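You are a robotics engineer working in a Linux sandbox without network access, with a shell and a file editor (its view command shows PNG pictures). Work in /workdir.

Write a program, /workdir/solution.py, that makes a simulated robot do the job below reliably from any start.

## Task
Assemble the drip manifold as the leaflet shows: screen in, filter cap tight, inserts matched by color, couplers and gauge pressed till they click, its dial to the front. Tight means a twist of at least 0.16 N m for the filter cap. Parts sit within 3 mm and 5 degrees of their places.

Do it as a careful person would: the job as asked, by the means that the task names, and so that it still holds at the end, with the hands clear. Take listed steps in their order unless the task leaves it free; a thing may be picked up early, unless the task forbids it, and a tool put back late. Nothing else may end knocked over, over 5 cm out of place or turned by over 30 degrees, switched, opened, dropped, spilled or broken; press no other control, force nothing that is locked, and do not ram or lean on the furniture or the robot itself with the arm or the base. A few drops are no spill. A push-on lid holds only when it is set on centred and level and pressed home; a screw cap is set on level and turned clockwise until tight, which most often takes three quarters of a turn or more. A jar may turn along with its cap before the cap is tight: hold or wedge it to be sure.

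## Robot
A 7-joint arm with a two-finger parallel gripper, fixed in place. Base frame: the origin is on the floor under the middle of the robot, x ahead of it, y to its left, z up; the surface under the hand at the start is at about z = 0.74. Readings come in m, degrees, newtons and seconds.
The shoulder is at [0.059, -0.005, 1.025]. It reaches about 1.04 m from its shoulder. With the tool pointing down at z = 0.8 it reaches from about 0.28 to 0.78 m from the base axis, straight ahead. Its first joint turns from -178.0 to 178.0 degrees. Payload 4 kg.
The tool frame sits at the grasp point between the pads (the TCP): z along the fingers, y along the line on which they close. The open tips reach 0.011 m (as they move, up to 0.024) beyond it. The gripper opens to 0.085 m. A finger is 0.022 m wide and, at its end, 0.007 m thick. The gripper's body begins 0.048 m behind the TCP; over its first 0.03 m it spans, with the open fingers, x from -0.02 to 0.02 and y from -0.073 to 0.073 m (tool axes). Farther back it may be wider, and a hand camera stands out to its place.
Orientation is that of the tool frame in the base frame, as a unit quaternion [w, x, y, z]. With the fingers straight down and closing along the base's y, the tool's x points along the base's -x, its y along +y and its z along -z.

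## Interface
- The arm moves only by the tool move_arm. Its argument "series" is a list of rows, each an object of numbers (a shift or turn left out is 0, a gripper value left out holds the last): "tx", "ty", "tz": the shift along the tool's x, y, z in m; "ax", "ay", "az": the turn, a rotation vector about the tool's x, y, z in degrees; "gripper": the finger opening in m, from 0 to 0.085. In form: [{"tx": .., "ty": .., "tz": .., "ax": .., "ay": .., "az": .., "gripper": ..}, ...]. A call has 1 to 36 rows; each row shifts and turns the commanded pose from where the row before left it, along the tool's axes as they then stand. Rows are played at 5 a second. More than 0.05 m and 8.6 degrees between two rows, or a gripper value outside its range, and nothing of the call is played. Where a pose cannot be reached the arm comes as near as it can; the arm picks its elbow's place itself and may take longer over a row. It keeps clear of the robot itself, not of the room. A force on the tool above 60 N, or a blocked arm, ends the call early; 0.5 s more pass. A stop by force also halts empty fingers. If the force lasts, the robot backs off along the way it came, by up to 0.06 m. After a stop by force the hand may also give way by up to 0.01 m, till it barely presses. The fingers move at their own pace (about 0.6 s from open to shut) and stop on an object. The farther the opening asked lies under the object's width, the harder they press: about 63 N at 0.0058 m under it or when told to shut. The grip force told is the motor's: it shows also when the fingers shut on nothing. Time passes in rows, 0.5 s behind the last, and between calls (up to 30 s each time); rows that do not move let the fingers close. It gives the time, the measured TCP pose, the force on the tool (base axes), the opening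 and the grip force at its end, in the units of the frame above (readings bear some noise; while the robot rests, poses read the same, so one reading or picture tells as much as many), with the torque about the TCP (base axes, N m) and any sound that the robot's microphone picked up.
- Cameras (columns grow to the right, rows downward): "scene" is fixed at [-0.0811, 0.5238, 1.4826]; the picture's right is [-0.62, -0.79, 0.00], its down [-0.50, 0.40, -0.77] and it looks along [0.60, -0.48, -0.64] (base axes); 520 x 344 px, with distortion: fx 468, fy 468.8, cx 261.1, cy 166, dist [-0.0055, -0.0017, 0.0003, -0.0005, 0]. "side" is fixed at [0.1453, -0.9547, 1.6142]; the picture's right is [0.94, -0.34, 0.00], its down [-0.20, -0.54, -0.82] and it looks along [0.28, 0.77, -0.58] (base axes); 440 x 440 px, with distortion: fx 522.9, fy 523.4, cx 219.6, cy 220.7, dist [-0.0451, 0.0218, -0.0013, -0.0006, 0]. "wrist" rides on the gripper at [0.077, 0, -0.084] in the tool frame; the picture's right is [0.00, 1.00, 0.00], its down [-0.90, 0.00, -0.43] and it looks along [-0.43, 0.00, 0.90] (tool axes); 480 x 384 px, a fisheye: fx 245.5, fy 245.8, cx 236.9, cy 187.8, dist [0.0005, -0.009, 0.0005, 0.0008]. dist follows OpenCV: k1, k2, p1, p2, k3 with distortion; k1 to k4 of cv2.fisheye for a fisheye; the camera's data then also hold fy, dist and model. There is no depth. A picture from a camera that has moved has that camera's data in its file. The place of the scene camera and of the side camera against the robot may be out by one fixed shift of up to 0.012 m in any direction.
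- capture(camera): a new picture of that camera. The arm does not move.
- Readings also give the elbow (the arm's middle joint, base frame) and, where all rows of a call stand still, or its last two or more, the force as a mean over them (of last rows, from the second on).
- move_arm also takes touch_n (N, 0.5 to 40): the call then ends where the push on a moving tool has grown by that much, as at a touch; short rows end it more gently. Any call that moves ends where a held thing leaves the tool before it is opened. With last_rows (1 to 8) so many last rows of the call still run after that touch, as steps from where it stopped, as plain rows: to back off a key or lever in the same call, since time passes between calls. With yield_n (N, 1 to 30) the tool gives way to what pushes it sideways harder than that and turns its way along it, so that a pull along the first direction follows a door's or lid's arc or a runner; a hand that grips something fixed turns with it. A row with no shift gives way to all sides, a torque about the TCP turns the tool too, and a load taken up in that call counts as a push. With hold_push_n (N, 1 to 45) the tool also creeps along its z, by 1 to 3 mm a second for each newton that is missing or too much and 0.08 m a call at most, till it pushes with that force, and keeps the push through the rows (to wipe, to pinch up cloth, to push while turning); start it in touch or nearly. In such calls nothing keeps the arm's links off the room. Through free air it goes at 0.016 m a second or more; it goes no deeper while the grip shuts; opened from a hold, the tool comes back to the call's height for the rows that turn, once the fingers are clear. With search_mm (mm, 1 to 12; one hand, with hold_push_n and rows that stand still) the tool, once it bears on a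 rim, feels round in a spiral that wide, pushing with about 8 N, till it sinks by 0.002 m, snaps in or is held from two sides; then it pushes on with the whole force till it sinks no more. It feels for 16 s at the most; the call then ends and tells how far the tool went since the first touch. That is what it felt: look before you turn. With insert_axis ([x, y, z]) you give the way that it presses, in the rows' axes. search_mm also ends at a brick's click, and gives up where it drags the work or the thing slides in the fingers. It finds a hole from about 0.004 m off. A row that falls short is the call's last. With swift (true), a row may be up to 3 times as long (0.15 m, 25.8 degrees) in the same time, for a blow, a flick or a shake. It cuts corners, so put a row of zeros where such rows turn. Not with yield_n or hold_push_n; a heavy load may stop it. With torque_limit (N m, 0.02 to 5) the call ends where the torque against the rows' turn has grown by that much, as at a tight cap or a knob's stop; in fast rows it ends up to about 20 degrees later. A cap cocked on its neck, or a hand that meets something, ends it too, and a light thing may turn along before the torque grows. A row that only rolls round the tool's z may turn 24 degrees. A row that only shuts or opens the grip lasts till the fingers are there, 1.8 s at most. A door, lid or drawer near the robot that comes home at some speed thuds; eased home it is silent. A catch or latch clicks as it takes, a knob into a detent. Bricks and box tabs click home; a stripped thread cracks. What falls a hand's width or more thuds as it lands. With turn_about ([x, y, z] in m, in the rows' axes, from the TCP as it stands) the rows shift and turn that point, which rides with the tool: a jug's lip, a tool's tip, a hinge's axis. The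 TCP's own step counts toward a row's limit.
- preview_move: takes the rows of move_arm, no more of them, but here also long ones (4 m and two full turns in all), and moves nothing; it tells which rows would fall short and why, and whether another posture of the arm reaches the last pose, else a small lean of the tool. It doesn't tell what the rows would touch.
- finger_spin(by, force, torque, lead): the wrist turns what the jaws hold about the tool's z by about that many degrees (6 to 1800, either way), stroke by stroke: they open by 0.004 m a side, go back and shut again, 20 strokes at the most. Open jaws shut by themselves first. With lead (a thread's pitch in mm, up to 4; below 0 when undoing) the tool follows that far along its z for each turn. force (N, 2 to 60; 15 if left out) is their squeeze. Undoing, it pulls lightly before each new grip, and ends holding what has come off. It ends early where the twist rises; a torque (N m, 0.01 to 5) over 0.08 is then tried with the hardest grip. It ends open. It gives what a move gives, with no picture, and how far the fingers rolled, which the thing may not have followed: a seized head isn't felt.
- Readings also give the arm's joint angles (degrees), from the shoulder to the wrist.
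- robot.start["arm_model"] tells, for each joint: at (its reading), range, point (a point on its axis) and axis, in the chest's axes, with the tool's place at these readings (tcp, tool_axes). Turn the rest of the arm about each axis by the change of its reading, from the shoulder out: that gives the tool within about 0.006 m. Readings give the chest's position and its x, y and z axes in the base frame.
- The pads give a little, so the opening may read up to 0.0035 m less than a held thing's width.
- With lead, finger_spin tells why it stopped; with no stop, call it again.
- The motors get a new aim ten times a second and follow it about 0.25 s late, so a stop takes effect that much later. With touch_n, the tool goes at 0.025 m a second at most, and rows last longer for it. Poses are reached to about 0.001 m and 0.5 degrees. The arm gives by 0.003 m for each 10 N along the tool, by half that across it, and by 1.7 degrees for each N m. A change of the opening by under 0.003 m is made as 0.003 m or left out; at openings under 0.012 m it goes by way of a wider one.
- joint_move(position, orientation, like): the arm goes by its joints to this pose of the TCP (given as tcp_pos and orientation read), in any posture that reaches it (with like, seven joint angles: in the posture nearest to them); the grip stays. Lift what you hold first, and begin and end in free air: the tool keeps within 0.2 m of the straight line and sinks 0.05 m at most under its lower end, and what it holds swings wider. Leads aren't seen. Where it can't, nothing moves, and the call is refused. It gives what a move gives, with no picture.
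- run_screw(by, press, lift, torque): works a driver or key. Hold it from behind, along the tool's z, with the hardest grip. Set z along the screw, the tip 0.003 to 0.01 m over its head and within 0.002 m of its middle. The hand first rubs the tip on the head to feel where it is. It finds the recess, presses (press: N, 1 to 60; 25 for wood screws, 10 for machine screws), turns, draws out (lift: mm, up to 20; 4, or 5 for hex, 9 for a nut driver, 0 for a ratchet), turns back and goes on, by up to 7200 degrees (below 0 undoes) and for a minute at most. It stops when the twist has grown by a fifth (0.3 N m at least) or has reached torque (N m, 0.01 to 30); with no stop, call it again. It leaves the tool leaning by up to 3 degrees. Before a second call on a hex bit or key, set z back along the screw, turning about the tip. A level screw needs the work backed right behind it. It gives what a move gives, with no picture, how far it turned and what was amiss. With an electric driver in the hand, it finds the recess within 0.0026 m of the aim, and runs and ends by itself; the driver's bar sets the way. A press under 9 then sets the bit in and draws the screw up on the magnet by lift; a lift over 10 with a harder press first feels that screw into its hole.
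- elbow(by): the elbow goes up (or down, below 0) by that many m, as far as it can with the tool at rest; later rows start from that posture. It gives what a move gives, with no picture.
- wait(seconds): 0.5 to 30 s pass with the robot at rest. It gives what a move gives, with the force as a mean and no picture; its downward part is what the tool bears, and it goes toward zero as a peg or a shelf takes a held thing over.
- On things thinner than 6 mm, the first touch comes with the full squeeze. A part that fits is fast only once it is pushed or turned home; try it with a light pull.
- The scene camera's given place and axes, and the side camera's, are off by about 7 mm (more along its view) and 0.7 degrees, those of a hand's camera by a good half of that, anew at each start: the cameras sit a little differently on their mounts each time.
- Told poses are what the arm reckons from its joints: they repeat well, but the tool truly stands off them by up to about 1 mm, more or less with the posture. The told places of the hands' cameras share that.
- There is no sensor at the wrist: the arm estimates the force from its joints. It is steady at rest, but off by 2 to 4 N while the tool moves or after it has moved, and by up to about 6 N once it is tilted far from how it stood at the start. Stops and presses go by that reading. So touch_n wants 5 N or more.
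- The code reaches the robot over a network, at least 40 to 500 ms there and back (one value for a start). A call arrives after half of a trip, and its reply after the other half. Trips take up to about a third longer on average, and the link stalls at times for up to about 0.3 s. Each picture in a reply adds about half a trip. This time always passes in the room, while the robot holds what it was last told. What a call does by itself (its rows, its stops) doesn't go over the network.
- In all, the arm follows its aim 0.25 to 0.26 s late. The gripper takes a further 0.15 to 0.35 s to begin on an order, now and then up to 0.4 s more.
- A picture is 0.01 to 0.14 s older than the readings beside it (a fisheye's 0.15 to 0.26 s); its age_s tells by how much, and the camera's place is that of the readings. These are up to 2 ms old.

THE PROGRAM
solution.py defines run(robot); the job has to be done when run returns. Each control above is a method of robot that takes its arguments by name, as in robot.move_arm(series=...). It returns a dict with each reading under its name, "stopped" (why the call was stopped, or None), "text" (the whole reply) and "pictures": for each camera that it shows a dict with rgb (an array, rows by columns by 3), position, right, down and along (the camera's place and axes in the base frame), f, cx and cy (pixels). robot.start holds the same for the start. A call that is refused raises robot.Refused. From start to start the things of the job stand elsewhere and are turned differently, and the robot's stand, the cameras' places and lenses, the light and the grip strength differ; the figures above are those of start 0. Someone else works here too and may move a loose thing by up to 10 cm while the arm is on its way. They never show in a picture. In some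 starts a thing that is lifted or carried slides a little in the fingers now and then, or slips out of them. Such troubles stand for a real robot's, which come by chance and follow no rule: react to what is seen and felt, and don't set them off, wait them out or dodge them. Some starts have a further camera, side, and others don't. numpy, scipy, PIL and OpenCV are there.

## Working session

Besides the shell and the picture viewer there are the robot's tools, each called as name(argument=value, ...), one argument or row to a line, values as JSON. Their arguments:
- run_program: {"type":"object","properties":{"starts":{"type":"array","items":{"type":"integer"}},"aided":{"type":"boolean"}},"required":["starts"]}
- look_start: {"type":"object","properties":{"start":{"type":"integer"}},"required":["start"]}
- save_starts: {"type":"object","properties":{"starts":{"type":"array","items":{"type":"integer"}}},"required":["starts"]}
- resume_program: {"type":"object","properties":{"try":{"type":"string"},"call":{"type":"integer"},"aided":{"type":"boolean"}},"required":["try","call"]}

Start 0 reads:
clock: 0.0
tcp_pos: [0.4295, -0.1946, 1.0998]
orientation: [0.0, 0.0, 1.0, -0.001]
contact_force: [0.0, 0.0, 0.0]
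ft_torque: [0.0, 0.0, 0.0]
opening: 0.0853
gripper_force: 0.1
joint angles: [-6.6, 14.8, 29.1, 80.7, -7.1, 86.2, -144.7]
elbow: [0.169, -0.0189, 1.4309]
chest position: [-0.0002, -0.0001, 1.0249]
chest axes: [[1.0, 0.0004, 0.0], [-0.0004, 1.0, 0.0], [0.0, 0.0, 1.0]]
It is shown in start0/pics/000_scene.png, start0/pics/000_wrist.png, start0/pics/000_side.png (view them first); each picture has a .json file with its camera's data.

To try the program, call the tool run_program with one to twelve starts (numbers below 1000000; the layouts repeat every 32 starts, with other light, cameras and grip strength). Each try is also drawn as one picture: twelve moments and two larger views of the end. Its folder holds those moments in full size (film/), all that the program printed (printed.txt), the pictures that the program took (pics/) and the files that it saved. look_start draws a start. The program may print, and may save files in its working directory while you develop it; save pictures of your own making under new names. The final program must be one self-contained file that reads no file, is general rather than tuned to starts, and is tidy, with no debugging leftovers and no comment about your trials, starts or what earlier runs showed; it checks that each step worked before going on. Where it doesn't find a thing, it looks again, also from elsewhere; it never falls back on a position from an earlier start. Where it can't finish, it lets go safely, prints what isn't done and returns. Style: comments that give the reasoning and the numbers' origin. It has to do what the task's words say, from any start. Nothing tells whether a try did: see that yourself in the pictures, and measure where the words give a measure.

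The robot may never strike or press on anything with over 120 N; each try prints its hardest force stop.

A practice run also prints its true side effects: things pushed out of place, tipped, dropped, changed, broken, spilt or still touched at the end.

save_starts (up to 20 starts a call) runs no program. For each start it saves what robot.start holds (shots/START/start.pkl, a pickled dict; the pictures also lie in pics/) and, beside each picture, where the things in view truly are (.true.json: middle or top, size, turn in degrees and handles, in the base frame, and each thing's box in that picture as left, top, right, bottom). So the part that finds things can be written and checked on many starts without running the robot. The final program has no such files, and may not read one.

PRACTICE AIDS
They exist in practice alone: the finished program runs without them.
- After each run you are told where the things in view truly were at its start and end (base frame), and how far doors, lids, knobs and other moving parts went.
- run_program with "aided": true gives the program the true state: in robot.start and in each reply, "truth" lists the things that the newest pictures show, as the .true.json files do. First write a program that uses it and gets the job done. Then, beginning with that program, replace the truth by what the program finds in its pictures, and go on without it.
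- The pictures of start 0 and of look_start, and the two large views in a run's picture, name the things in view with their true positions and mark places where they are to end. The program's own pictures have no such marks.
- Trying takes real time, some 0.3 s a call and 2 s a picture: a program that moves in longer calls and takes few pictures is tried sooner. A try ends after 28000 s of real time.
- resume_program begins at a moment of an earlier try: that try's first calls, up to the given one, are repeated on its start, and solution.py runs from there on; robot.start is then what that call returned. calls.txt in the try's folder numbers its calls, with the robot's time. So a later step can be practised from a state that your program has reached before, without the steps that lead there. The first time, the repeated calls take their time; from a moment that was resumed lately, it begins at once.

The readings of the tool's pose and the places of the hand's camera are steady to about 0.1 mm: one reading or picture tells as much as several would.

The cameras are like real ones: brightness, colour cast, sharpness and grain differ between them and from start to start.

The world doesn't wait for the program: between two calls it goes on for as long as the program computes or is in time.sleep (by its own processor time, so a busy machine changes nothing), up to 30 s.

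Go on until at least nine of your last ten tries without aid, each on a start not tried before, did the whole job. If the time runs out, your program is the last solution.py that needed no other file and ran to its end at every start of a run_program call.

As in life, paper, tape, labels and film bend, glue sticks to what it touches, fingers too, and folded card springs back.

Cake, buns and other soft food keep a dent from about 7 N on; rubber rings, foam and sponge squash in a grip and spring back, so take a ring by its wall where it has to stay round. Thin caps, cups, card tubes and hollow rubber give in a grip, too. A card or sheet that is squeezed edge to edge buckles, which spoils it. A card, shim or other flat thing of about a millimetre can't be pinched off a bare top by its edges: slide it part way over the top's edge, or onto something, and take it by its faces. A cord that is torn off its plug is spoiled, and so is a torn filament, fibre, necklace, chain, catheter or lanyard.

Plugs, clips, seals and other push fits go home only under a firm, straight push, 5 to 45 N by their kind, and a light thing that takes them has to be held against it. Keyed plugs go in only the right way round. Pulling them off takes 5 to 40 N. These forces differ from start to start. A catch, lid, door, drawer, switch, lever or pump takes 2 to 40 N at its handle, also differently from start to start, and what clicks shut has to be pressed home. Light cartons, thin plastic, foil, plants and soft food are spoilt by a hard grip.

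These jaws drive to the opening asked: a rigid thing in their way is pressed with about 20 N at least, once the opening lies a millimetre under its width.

```bash
cd /workdir; ls -laR . | head -50; cat start0/pics/*.json; nproc; free -g; python3 -c "import cv2, scipy, numpy; print(cv2.__version__, scipy.__version__, numpy.__version__)"; pip list 2>/dev/null
```

```text
.:
total 16
drwxr-xr-x  4 agent agent 4096 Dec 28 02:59 .
drwxr-xr-x 22 root  root  4096 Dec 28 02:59 ..
drwxr-xr-x  2 agent agent 4096 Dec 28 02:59 pics
drwxr-xr-x  3 agent agent 4096 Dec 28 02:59 start0

./pics:
total 8
drwxr-xr-x 2 agent agent 4096 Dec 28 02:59 .
drwxr-xr-x 4 agent agent 4096 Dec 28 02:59 ..

./start0:
total 12
drwxr-xr-x 3 agent agent 4096 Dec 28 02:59 .
drwxr-xr-x 4 agent agent 4096 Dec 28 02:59 ..
drwxr-xr-x 2 agent agent 4096 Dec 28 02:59 pics

./start0/pics:
total 800
drwxr-xr-x 2 agent agent   4096 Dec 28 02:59 .
drwxr-xr-x 3 agent agent   4096 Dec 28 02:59 ..
-rw-r--r-- 1 agent agent    280 Jan  1  1970 000_scene.json
-rw-r--r-- 1 agent agent 294326 Jan  1  1970 000_scene.png
-rw-r--r-- 1 agent agent    277 Jan  1  1970 000_side.json
-rw-r--r-- 1 agent agent 248993 Jan  1  1970 000_side.png
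-rw-r--r-- 1 agent agent    271 Jan  1  1970 000_wrist.json
-rw-r--r-- 1 agent agent 250551 Jan  1  1970 000_wrist.png
{"position": [-0.0811, 0.5238, 1.4826], "right": [-0.6189, -0.7855, 0.0], "down": [-0.5029, 0.3962, -0.7682], "along": [0.6034, -0.4754, -0.6403], "f": 468.0, "cx": 261.1, "cy": 166.0, "fy": 468.8, "dist": [-0.0055, -0.0017, 0.0003, -0.0005, 0], "model": "radial", "age_s": 0.084}{"position": [0.1453, -0.9547, 1.6142], "right": [0.9397, -0.3419, 0.0], "down": [-0.197, -0.5415, -0.8173], "along": [0.2794, 0.768, -0.5762], "f": 522.9, "cx": 219.6, "cy": 220.7, "fy": 523.4, "dist": [-0.0451, 0.0218, -0.0013, -0.0006, 0], "model": "radial", "age_s": 0.061}{"position": [0.352, -0.1949, 1.1841], "right": [-0.0004, 1.0, -0.0014], "down": [0.9022, 0.001, 0.4314], "along": [0.4314, -0.0011, -0.9022], "f": 245.5, "cx": 236.9, "cy": 187.8, "fy": 245.8, "dist": [0.0005, -0.009, 0.0005, 0.0008], "model": "fisheye", "age_s": 0.242}2
               total        used        free      shared  buff/cache   available
Mem:               3           0           3           0           0           3
Swap:              0           0           0
4.12.0 1.16.1 2.3.5
```

View /workdir/start0/pics/000_scene.png

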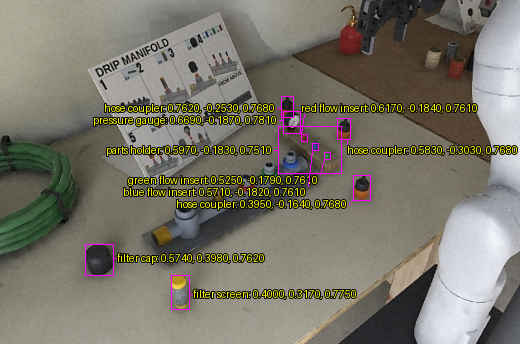

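View /workdir/start0/pics/000_wrist.png

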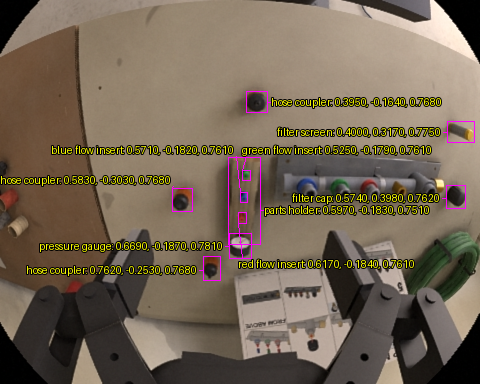

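View /workdir/start0/pics/000_side.png

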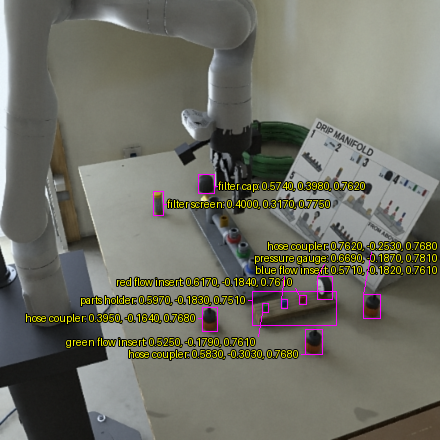

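save_starts(
  starts=[0,1,2,3,4,5,6,7,8,9,10,11,12,13,14,15],
)

```text
shots/0: start.pkl, pics/000_scene.true.json, pics/000_wrist.true.json, pics/000_side.true.json
shots/1: start.pkl, pics/000_scene.true.json, pics/000_wrist.true.json, pics/000_side.true.json
shots/2: start.pkl, pics/000_scene.true.json, pics/000_wrist.true.json, pics/000_side.true.json
shots/3: start.pkl, pics/000_scene.true.json, pics/000_wrist.true.json, pics/000_side.true.json
shots/4: start.pkl, pics/000_scene.true.json, pics/000_wrist.true.json, pics/000_side.true.json
shots/5: start.pkl, pics/000_scene.true.json, pics/000_wrist.true.json, pics/000_side.true.json
shots/6: start.pkl, pics/000_scene.true.json, pics/000_wrist.true.json, pics/000_side.true.json
shots/7: start.pkl, pics/000_scene.true.json, pics/000_wrist.true.json, pics/000_side.true.json
shots/8: start.pkl, pics/000_scene.true.json, pics/000_wrist.true.json, pics/000_side.true.json
shots/9: start.pkl, pics/000_scene.true.json, pics/000_wrist.true.json, pics/000_side.true.json
shots/10: start.pkl, pics/000_scene.true.json, pics/000_wrist.true.json, pics/000_side.true.json
shots/11: start.pkl, pics/000_scene.true.json, pics/000_wrist.true.json, pics/000_side.true.json
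shots/12: start.pkl, pics/000_scene.true.json, pics/000_wrist.true.json, pics/000_side.true.json
shots/13: start.pkl, pics/000_scene.true.json, pics/000_wrist.true.json, pics/000_side.true.json
shots/14: start.pkl, pics/000_scene.true.json, pics/000_wrist.true.json, pics/000_side.true.json
shots/15: start.pkl, pics/000_scene.true.json, pics/000_wrist.true.json, pics/000_side.true.json
```

look_start(
  start=1,
)

```text
clock: 0.0
tcp_pos: [0.3596, -0.2857, 1.0299]
orientation: [-0.001, -0.001, 1.0, 0.0]
contact_force: [0.0, 0.0, 0.0]
ft_torque: [0.0, 0.0, 0.0]
opening: 0.0853
gripper_force: 0.1
joint angles: [-37.9, 15.5, 7.8, 91.3, -2.2, 73.4, -133.9]
elbow: [0.1461, -0.0741, 1.43]
chest position: [-0.0001, 0.0001, 1.0248]
chest axes: [[1.0, 0.0004, 0.0], [-0.0004, 1.0, 0.0], [0.0, 0.0, 1.0]]
pictures: runs/002_start1/pics/000_scene.png, runs/002_start1/pics/000_wrist.png, runs/002_start1/pics/000_side.png
```

```bash
cd /workdir; ls shots/0 shots/0/pics; cat shots/0/pics/000_scene.true.json; echo; cat shots/0/pics/000_wrist.true.json; python3 -c "
import pickle
s=pickle.load(open('shots/0/start.pkl','rb'))
for k,v in s.items():
    if k=='pictures':
        for c,p in v.items(): print(c,{a:(b if a!='rgb' else b.shape) for a,b in p.items()})
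    else: print(k,v)
"
mkdir -p view; python3 -c "
import cv2
for c in ['scene','wrist','side']:
    im=cv2.imread(f'shots/0/pics/000_{c}.png')
    cv2.imwrite(f'view/{c}.png',cv2.resize(im,None,fx=3,fy=3,interpolation=cv2.INTER_CUBIC))
"
```

```text
shots/0:
pics
start.pkl

shots/0/pics:
000_scene.json
000_scene.png
000_scene.true.json
000_side.json
000_side.png
000_side.true.json
000_wrist.json
000_wrist.png
000_wrist.true.json
{"time_s": 0.0, "things": [{"name": "filter screen", "centre": [0.4, 0.317, 0.775], "size": [0.026, 0.026, 0.07], "yaw": -75.0, "tilt": 0, "foot_top_z": [0.74, 0.81], "box": [171, 275, 189, 309]}, {"name": "red flow insert", "centre": [0.617, -0.184, 0.761], "size": [0.014, 0.014, 0.032], "yaw": -93.0, "tilt": 0, "foot_top_z": [0.745, 0.777], "box": [301, 134, 307, 141]}, {"name": "green flow insert", "centre": [0.525, -0.179, 0.761], "size": [0.014, 0.014, 0.032], "yaw": -93.0, "tilt": 0, "foot_top_z": [0.745, 0.777], "box": [324, 152, 330, 159]}, {"name": "blue flow insert", "centre": [0.571, -0.182, 0.761], "size": [0.014, 0.014, 0.032], "yaw": -93.0, "tilt": 0, "foot_top_z": [0.745, 0.777], "box": [312, 143, 318, 150]}, {"name": "filter cap", "centre": [0.574, 0.398, 0.762], "size": [0.049, 0.047, 0.044], "yaw": -109.0, "tilt": 0, "foot_top_z": [0.74, 0.784], "box": [85, 244, 113, 275]}, {"name": "pressure gauge", "centre": [0.669, -0.187, 0.781], "size": [0.042, 0.022, 0.071], "yaw": -93.0, "tilt": 0, "foot_top_z": [0.746, 0.817], "box": [283, 111, 300, 133]}, {"name": "hose coupler", "centre": [0.395, -0.164, 0.768], "size": [0.034, 0.032, 0.056], "yaw": -59.0, "tilt": 0, "foot_top_z": [0.74, 0.796], "box": [353, 175, 370, 200]}, {"name": "hose coupler", "centre": [0.583, -0.303, 0.768], "size": [0.034, 0.032, 0.056], "yaw": -82.0, "tilt":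 0, "foot_top_z": [0.74, 0.796], "box": [337, 118, 350, 139]}, {"name": "hose coupler", "centre": [0.762, -0.253, 0.768], "size": [0.034, 0.032, 0.056], "yaw": -58.0, "tilt": 0, "foot_top_z": [0.74, 0.796], "box": [281, 96, 293, 117]}, {"name": "parts holder", "centre": [0.597, -0.183, 0.751], "size": [0.05, 0.19, 0.022], "yaw": -93.0, "tilt": 0, "foot_top_z": [0.74, 0.762], "box": [278, 126, 341, 173]}]}
{"time_s": 0.0, "things": [{"name": "filter screen", "centre": [0.4, 0.317, 0.775], "size": [0.026, 0.026, 0.07], "yaw": -75.0, "tilt": 0, "foot_top_z": [0.74, 0.81], "box": [447, 121, 474, 142]}, {"name": "red flow insert", "centre": [0.617, -0.184, 0.761], "size": [0.014, 0.014, 0.032], "yaw": -93.0, "tilt": 0, "foot_top_z": [0.745, 0.777], "box": [238, 212, 246, 223]}, {"name": "green flow insert", "centre": [0.525, -0.179, 0.761], "size": [0.014, 0.014, 0.032], "yaw": -93.0, "tilt": 0, "foot_top_z": [0.745, 0.777], "box": [242, 170, 250, 180]}, {"name": "blue flow insert", "centre": [0.571, -0.182, 0.761], "size": [0.014, 0.014, 0.032], "yaw": -93.0, "tilt": 0, "foot_top_z": [0.745, 0.777], "box": [240, 192, 247, 202]}, {"name": "filter cap", "centre": [0.574, 0.398, 0.762], "size": [0.049, 0.047, 0.044], "yaw": -109.0, "tilt": 0, "foot_top_z": [0.74, 0.784], "box": [446, 185, 465, 208]}, {"name": "pressure gauge", "centre": [0.669, -0.187, 0.781], "size": [0.042, 0.022, 0.071], "yaw": -93.0, "tilt": 0, "foot_top_z": [0.746, 0.817], "box": [229, 233, 251, 258]}, {"name": "hose coupler", "centre": [0.395, -0.164, 0.768], "size": [0.034, 0.032, 0.056], "yaw": -59.0, "tilt": 0, "foot_top_z": [0.74, 0.796], "box": [246, 91, 267, 112]}, {"name": "hose coupler", "centre": [0.583, -0.303, 0.768], "size": [0.034, 0.032, 0.056], "yaw": -82.0, "tilt": 0, "foot_top_z": [0.74,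 0.796], "box": [172, 188, 192, 211]}, {"name": "hose coupler", "centre": [0.762, -0.253, 0.768], "size": [0.034, 0.032, 0.056], "yaw": -58.0, "tilt": 0, "foot_top_z": [0.74, 0.796], "box": [203, 256, 220, 280]}, {"name": "parts holder", "centre": [0.597, -0.183, 0.751], "size": [0.05, 0.19, 0.022], "yaw": -93.0, "tilt": 0, "foot_top_z": [0.74, 0.762], "box": [228, 157, 260, 244]}]}stopped None
text clock: 0.0
tcp_pos: [0.4295, -0.1946, 1.0998]
orientation: [0.0, 0.0, 1.0, -0.001]
contact_force: [0.0, 0.0, 0.0]
ft_torque: [0.0, 0.0, 0.0]
opening: 0.0853
gripper_force: 0.1
joint angles: [-6.6, 14.8, 29.1, 80.7, -7.1, 86.2, -144.7]
elbow: [0.169, -0.0189, 1.4309]
chest position: [-0.0002, -0.0001, 1.0249]
chest axes: [[1.0, 0.0004, 0.0], [-0.0004, 1.0, 0.0], [0.0, 0.0, 1.0]]
clock 0.0
tcp_pos [0.4295, -0.1946, 1.0998]
orientation [0.0, 0.0, 1.0, -0.001]
contact_force [0.0, 0.0, 0.0]
ft_torque [0.0, 0.0, 0.0]
opening 0.0853
gripper_force 0.1
joint angles [-6.6, 14.8, 29.1, 80.7, -7.1, 86.2, -144.7]
elbow [0.169, -0.0189, 1.4309]
chest position [-0.0002, -0.0001, 1.0249]
chest axes [[1.0, 0.0004, 0.0], [-0.0004, 1.0, 0.0], [0.0, 0.0, 1.0]]
scene {'position': array([-0.0811,  0.5238,  1.4826]), 'right': array([-0.6189, -0.7855,  0.    ]), 'down': array([-0.5029,  0.3962, -0.7682]), 'along': array([ 0.6034, -0.4754, -0.6403]), 'f': 468.0, 'cx': 261.1, 'cy': 166.0, 'fy': 468.8, 'dist': array([-0.0055, -0.0017,  0.0003, -0.0005,  0.    ]), 'model': 'radial', 'age_s': 0.084, 'rgb': (344, 520, 3)}
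wrist {'position': array([ 0.352 , -0.1949,  1.1841]), 'right': array([-4.0e-04,  1.0e+00, -1.4e-03]), 'down': array([0.9022, 0.001 , 0.4314]), 'along': array([ 0.4314, -0.0011, -0.9022]), 'f': 245.5, 'cx': 236.9, 'cy': 187.8, 'fy': 245.8, 'dist': array([ 0.0005, -0.009 ,  0.0005,  0.0008]), 'model': 'fisheye', 'age_s': 0.242, 'rgb': (384, 480, 3)}
side {'position': array([ 0.1453, -0.9547,  1.6142]), 'right': array([ 0.9397, -0.3419,  0.    ]), 'down': array([-0.197 , -0.5415, -0.8173]), 'along': array([ 0.2794,  0.768 , -0.5762]), 'f': 522.9, 'cx': 219.6, 'cy': 220.7, 'fy': 523.4, 'dist': array([-0.0451,  0.0218, -0.0013, -0.0006,  0.    ]), 'model': 'radial', 'age_s': 0.061, 'rgb': (440, 440, 3)}
arm_model {'at': [-6.58, 14.85, 29.06, 80.75, -7.14, 86.18, -144.72], 'range': [[-175.0, 175.0], [-126.0, 126.0], [-175.0, 175.0], [2.0, 145.0], [-175.0, 175.0], [-117.0, 117.0], [-175.0, 175.0]], 'point': [[0.06, 0.0, -0.1284], [0.0594, -0.0053, 0.0], [0.1122, -0.0179, 0.2034], [0.1694, -0.0188, 0.4059], [0.3427, -0.1338, 0.3914], [0.4291, -0.1947, 0.3845], [0.4293, -0.1948, 0.217]], 'axis': [[0.0, 0.0, 1.0], [0.1146, 0.9934, 0.0], [-0.2546, 0.0294, -0.9666], [0.5666, 0.8146, -0.1245], [-0.8144, 0.5765, 0.0657], [0.5778, 0.8162, -0.0004], [-0.0005, 0.0009, 1.0]], 'slides': [False, False, False, False, False, False, False], 'tcp': [0.4294, -0.1949, 0.075], 'tool_axes': [[-1.0, 0.0002, -0.0005], [0.0002, 1.0, -0.0009], [0.0005, -0.0009, -1.0]]}
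```

View /workdir/view/scene.png

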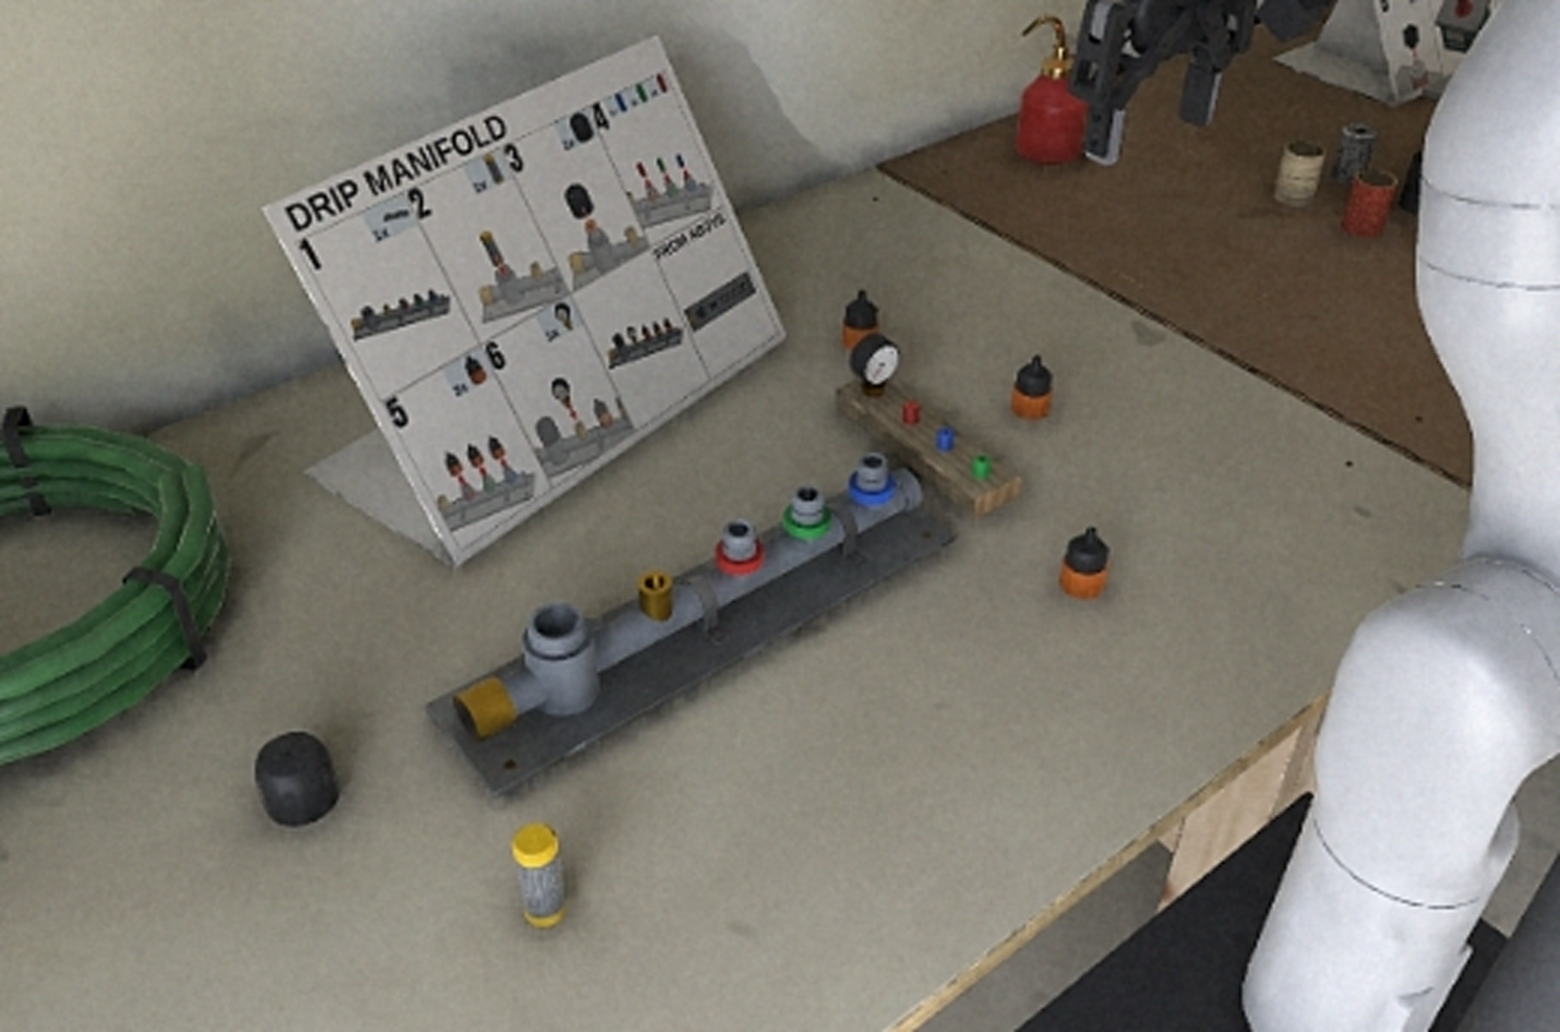

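View /workdir/view/wrist.png

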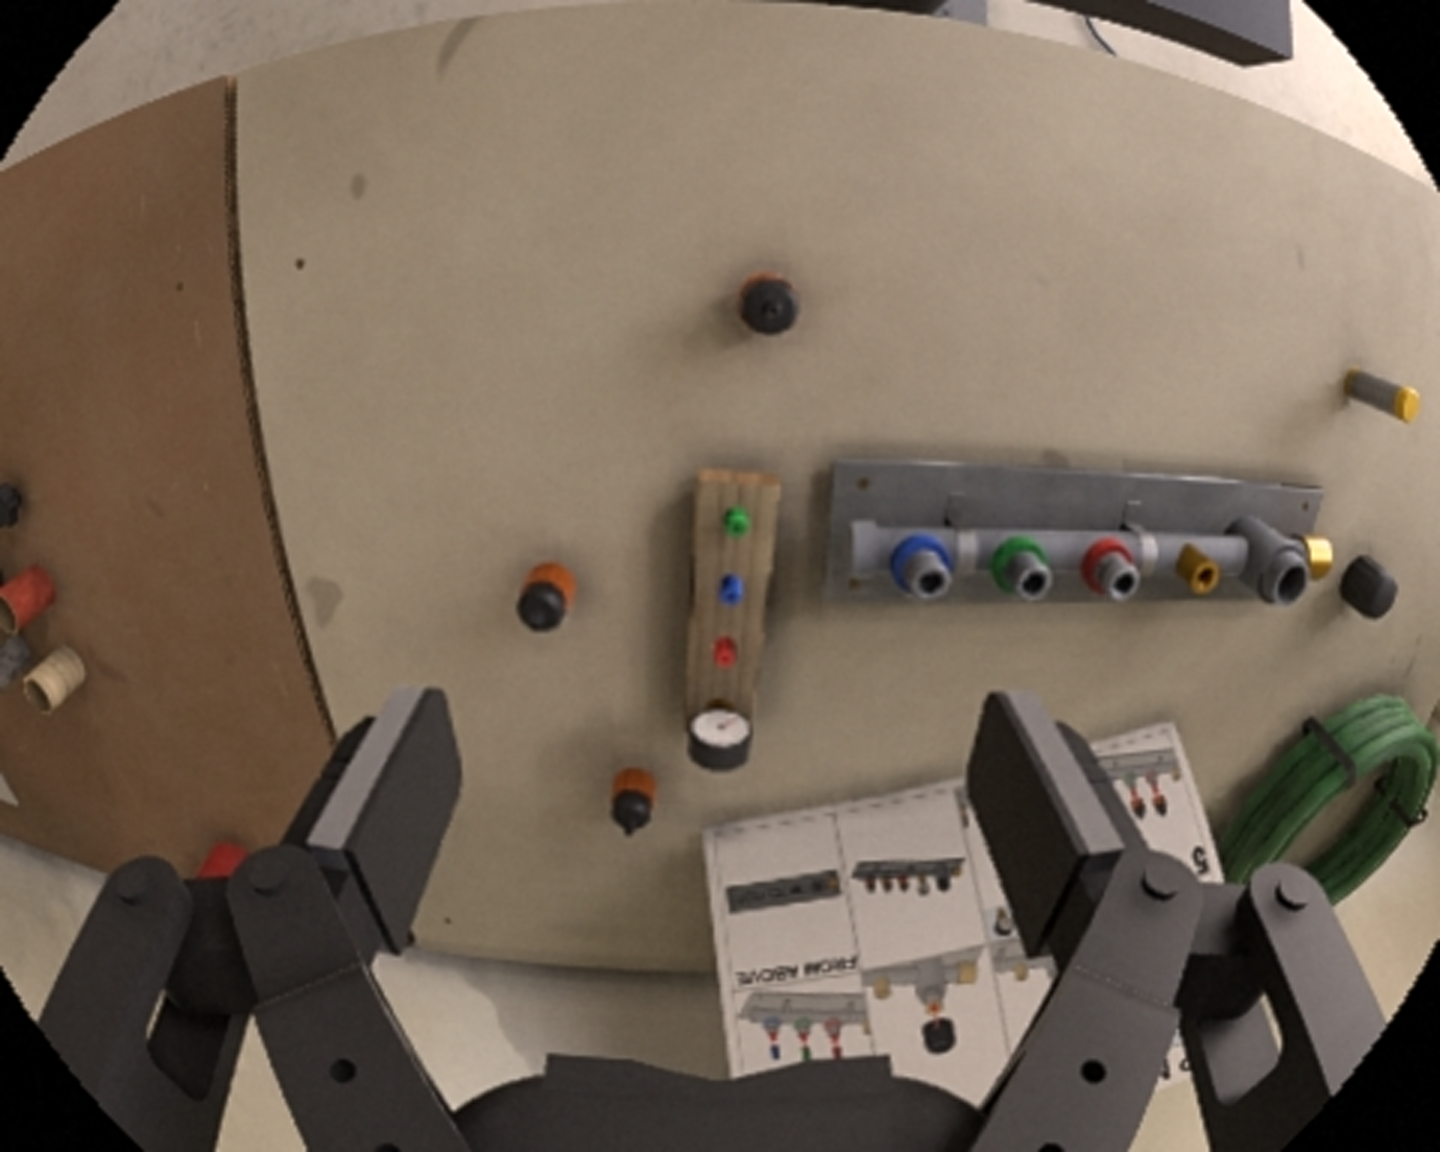

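save_starts(
  starts=[16,17,18,19],
)

```text
shots/16: start.pkl, pics/000_scene.true.json, pics/000_wrist.true.json, pics/000_side.true.json
shots/17: start.pkl, pics/000_scene.true.json, pics/000_wrist.true.json, pics/000_side.true.json
shots/18: start.pkl, pics/000_scene.true.json, pics/000_wrist.true.json, pics/000_side.true.json
shots/19: start.pkl, pics/000_scene.true.json, pics/000_wrist.true.json, pics/000_side.true.json
```

```bash
cd /workdir; python3 -c "
import cv2, numpy as np, pickle, json
for c in ['scene','wrist']:
  for b in range(2):
    ims=[]
    for s in range(b*8,b*8+8):
        im=cv2.imread(f'shots/{s}/pics/000_{c}.png')
        im=cv2.resize(im,(520,344) if c=='scene' else (480,384))
        cv2.putText(im,str(s),(5,20),0,0.7,(0,255,255),2)
        ims.append(im)
    ims.append(np.zeros_like(ims[0]))
    cv2.imwrite(f'view/m_{c}{b}.png',np.vstack([np.hstack(ims[i*3:i*3+3]) for i in range(3)]))
for s in range(16):
    st=pickle.load(open(f'shots/{s}/start.pkl','rb'))
    print(s,st['tcp_pos'],st['orientation'],st['joint angles'],st['chest position'],[ (c,p['rgb'].shape,p['f'],p['model']) for c,p in st['pictures'].items()])
"
```

```text
0 [0.4295, -0.1946, 1.0998] [0.0, 0.0, 1.0, -0.001] [-6.6, 14.8, 29.1, 80.7, -7.1, 86.2, -144.7] [-0.0002, -0.0001, 1.0249] [('scene', (344, 520, 3), 468.0, 'radial'), ('wrist', (384, 480, 3), 245.5, 'fisheye'), ('side', (440, 440, 3), 522.9, 'radial')]
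1 [0.3596, -0.2857, 1.0299] [-0.001, -0.001, 1.0, 0.0] [-37.9, 15.5, 7.8, 91.3, -2.2, 73.4, -133.9] [-0.0001, 0.0001, 1.0248] [('scene', (344, 520, 3), 386.6, 'radial'), ('wrist', (384, 480, 3), 245.5, 'fisheye'), ('side', (440, 440, 3), 373.0, 'radial')]
2 [0.2919, 0.355, 1.0233] [0.0, 0.0, 1.0, 0.001] [55.1, 17.2, -2.0, 90.3, 0.5, 72.5, 122.8] [0.0002, 0.0001, 1.0247] [('scene', (344, 520, 3), 468.0, 'radial'), ('wrist', (384, 480, 3), 245.5, 'fisheye'), ('side', (440, 440, 3), 365.2, 'radial')]
3 [0.4775, 0.2594, 1.0617] [0.0, 0.0, 1.0, 0.0] [21.1, 26.4, -17.8, 70.6, 7.8, 84.1, 142.1] [0.0, -0.0001, 1.0246] [('scene', (344, 520, 3), 366.2, 'radial'), ('wrist', (384, 480, 3), 245.5, 'fisheye'), ('side', (440, 440, 3), 556.4, 'radial')]
4 [0.4397, -0.1356, 1.0938] [0.001, -0.001, 1.0, 0.0] [-1.4, 12.5, 23.9, 84.2, -5.1, 84.3, -154.7] [0.0, 0.0, 1.0248] [('scene', (344, 520, 3), 401.1, 'radial'), ('wrist', (384, 480, 3), 245.5, 'fisheye'), ('side', (440, 440, 3), 348.1, 'radial')]
5 [0.4669, 0.1339, 1.0027] [0.001, -0.001, 1.0, 0.0] [-15.3, 26.1, -49.6, 91.0, 20.6, 72.4, 142.4] [-0.0, -0.0, 1.0248] [('scene', (344, 520, 3), 468.0, 'radial'), ('wrist', (384, 480, 3), 245.5, 'fisheye'), ('side', (440, 440, 3), 371.1, 'radial')]
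6 [0.2742, -0.3492, 1.0868] [-0.003, 0.003, 1.0, 0.001] [-56.4, 13.5, 2.8, 83.3, -0.5, 83.4, -121.1] [0.0, -0.0003, 1.0247] [('scene', (344, 520, 3), 407.2, 'radial'), ('wrist', (384, 480, 3), 245.5, 'fisheye'), ('side', (440, 440, 3), 556.4, 'radial')]
7 [0.459, -0.0222, 1.0603] [0.0, 0.0, 1.0, 0.0] [123.6, -43.6, 80.7, 91.0, 43.1, 95.7, 138.8] [0.0, -0.0002, 1.0248] [('scene', (344, 520, 3), 357.4, 'radial'), ('wrist', (384, 480, 3), 245.5, 'fisheye'), ('side', (440, 440, 3), 531.1, 'radial')]
8 [0.4722, 0.0226, 1.0405] [0.0, -0.001, 1.0, 0.0] [-37.9, 26.0, -61.7, 88.5, 23.1, 79.4, 154.5] [-0.0, 0.0001, 1.0247] [('scene', (344, 520, 3), 377.2, 'radial'), ('wrist', (384, 480, 3), 245.5, 'fisheye'), ('side', (440, 440, 3), 556.4, 'radial')]
9 [0.3367, -0.3124, 1.0258] [0.001, 0.0, 1.0, 0.001] [-47.8, 16.2, 1.4, 91.2, -0.5, 72.7, -130.8] [0.0001, -0.0001, 1.0247] [('scene', (344, 520, 3), 468.0, 'radial'), ('wrist', (384, 480, 3), 245.5, 'fisheye'), ('side', (440, 440, 3), 556.4, 'radial')]
10 [0.4589, 0.0293, 1.0791] [0.0, -0.001, 1.0, 0.0] [-44.6, 39.1, -92.3, 84.9, 39.3, 95.4, 136.2] [-0.0, 0.0, 1.0248] [('scene', (344, 520, 3), 465.8, 'radial'), ('wrist', (384, 480, 3), 245.5, 'fisheye'), ('side', (440, 440, 3), 424.4, 'radial')]
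11 [0.4603, 0.0014, 1.07] [0.0, 0.0, 1.0, 0.0] [-48.5, 41.1, -93.9, 86.3, 41.2, 95.3, 138.0] [-0.0002, 0.0001, 1.0248] [('scene', (344, 520, 3), 468.0, 'radial'), ('wrist', (384, 480, 3), 245.5, 'fisheye'), ('side', (440, 440, 3), 556.4, 'radial')]
12 [0.4884, -0.1561, 0.9999] [0.001, -0.002, 1.0, -0.002] [8.6, 25.6, 43.3, 88.5, -17.9, 72.9, -142.7] [-0.0, -0.0, 1.0249] [('scene', (344, 520, 3), 379.9, 'radial'), ('wrist', (384, 480, 3), 245.5, 'fisheye'), ('side', (440, 440, 3), 533.2, 'radial')]
13 [0.5103, 0.0757, 1.0182] [0.001, 0.001, 1.0, 0.001] [-23.4, 30.7, -53.6, 83.6, 24.8, 78.1, 148.5] [-0.0001, -0.0, 1.0247] [('scene', (344, 520, 3), 394.7, 'radial'), ('wrist', (384, 480, 3), 245.5, 'fisheye'), ('side', (440, 440, 3), 376.5, 'radial')]
14 [0.5278, -0.1304, 1.0089] [0.0, 0.0, 1.0, 0.0] [11.1, 29.5, 43.9, 81.2, -20.4, 77.4, -146.5] [-0.0, -0.0001, 1.0248] [('scene', (344, 520, 3), 372.0, 'radial'), ('wrist', (384, 480, 3), 245.5, 'fisheye'), ('side', (440, 440, 3), 390.0, 'radial')]
15 [0.4147, 0.173, 1.024] [0.0, 0.0, 1.0, 0.0] [-3.0, 17.1, -37.9, 94.5, 10.9, 72.2, 143.0] [-0.0001, -0.0001, 1.0247] [('scene', (344, 520, 3), 349.7, 'radial'), ('wrist', (384, 480, 3), 245.5, 'fisheye'), ('side', (440, 440, 3), 556.4, 'radial')]
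```

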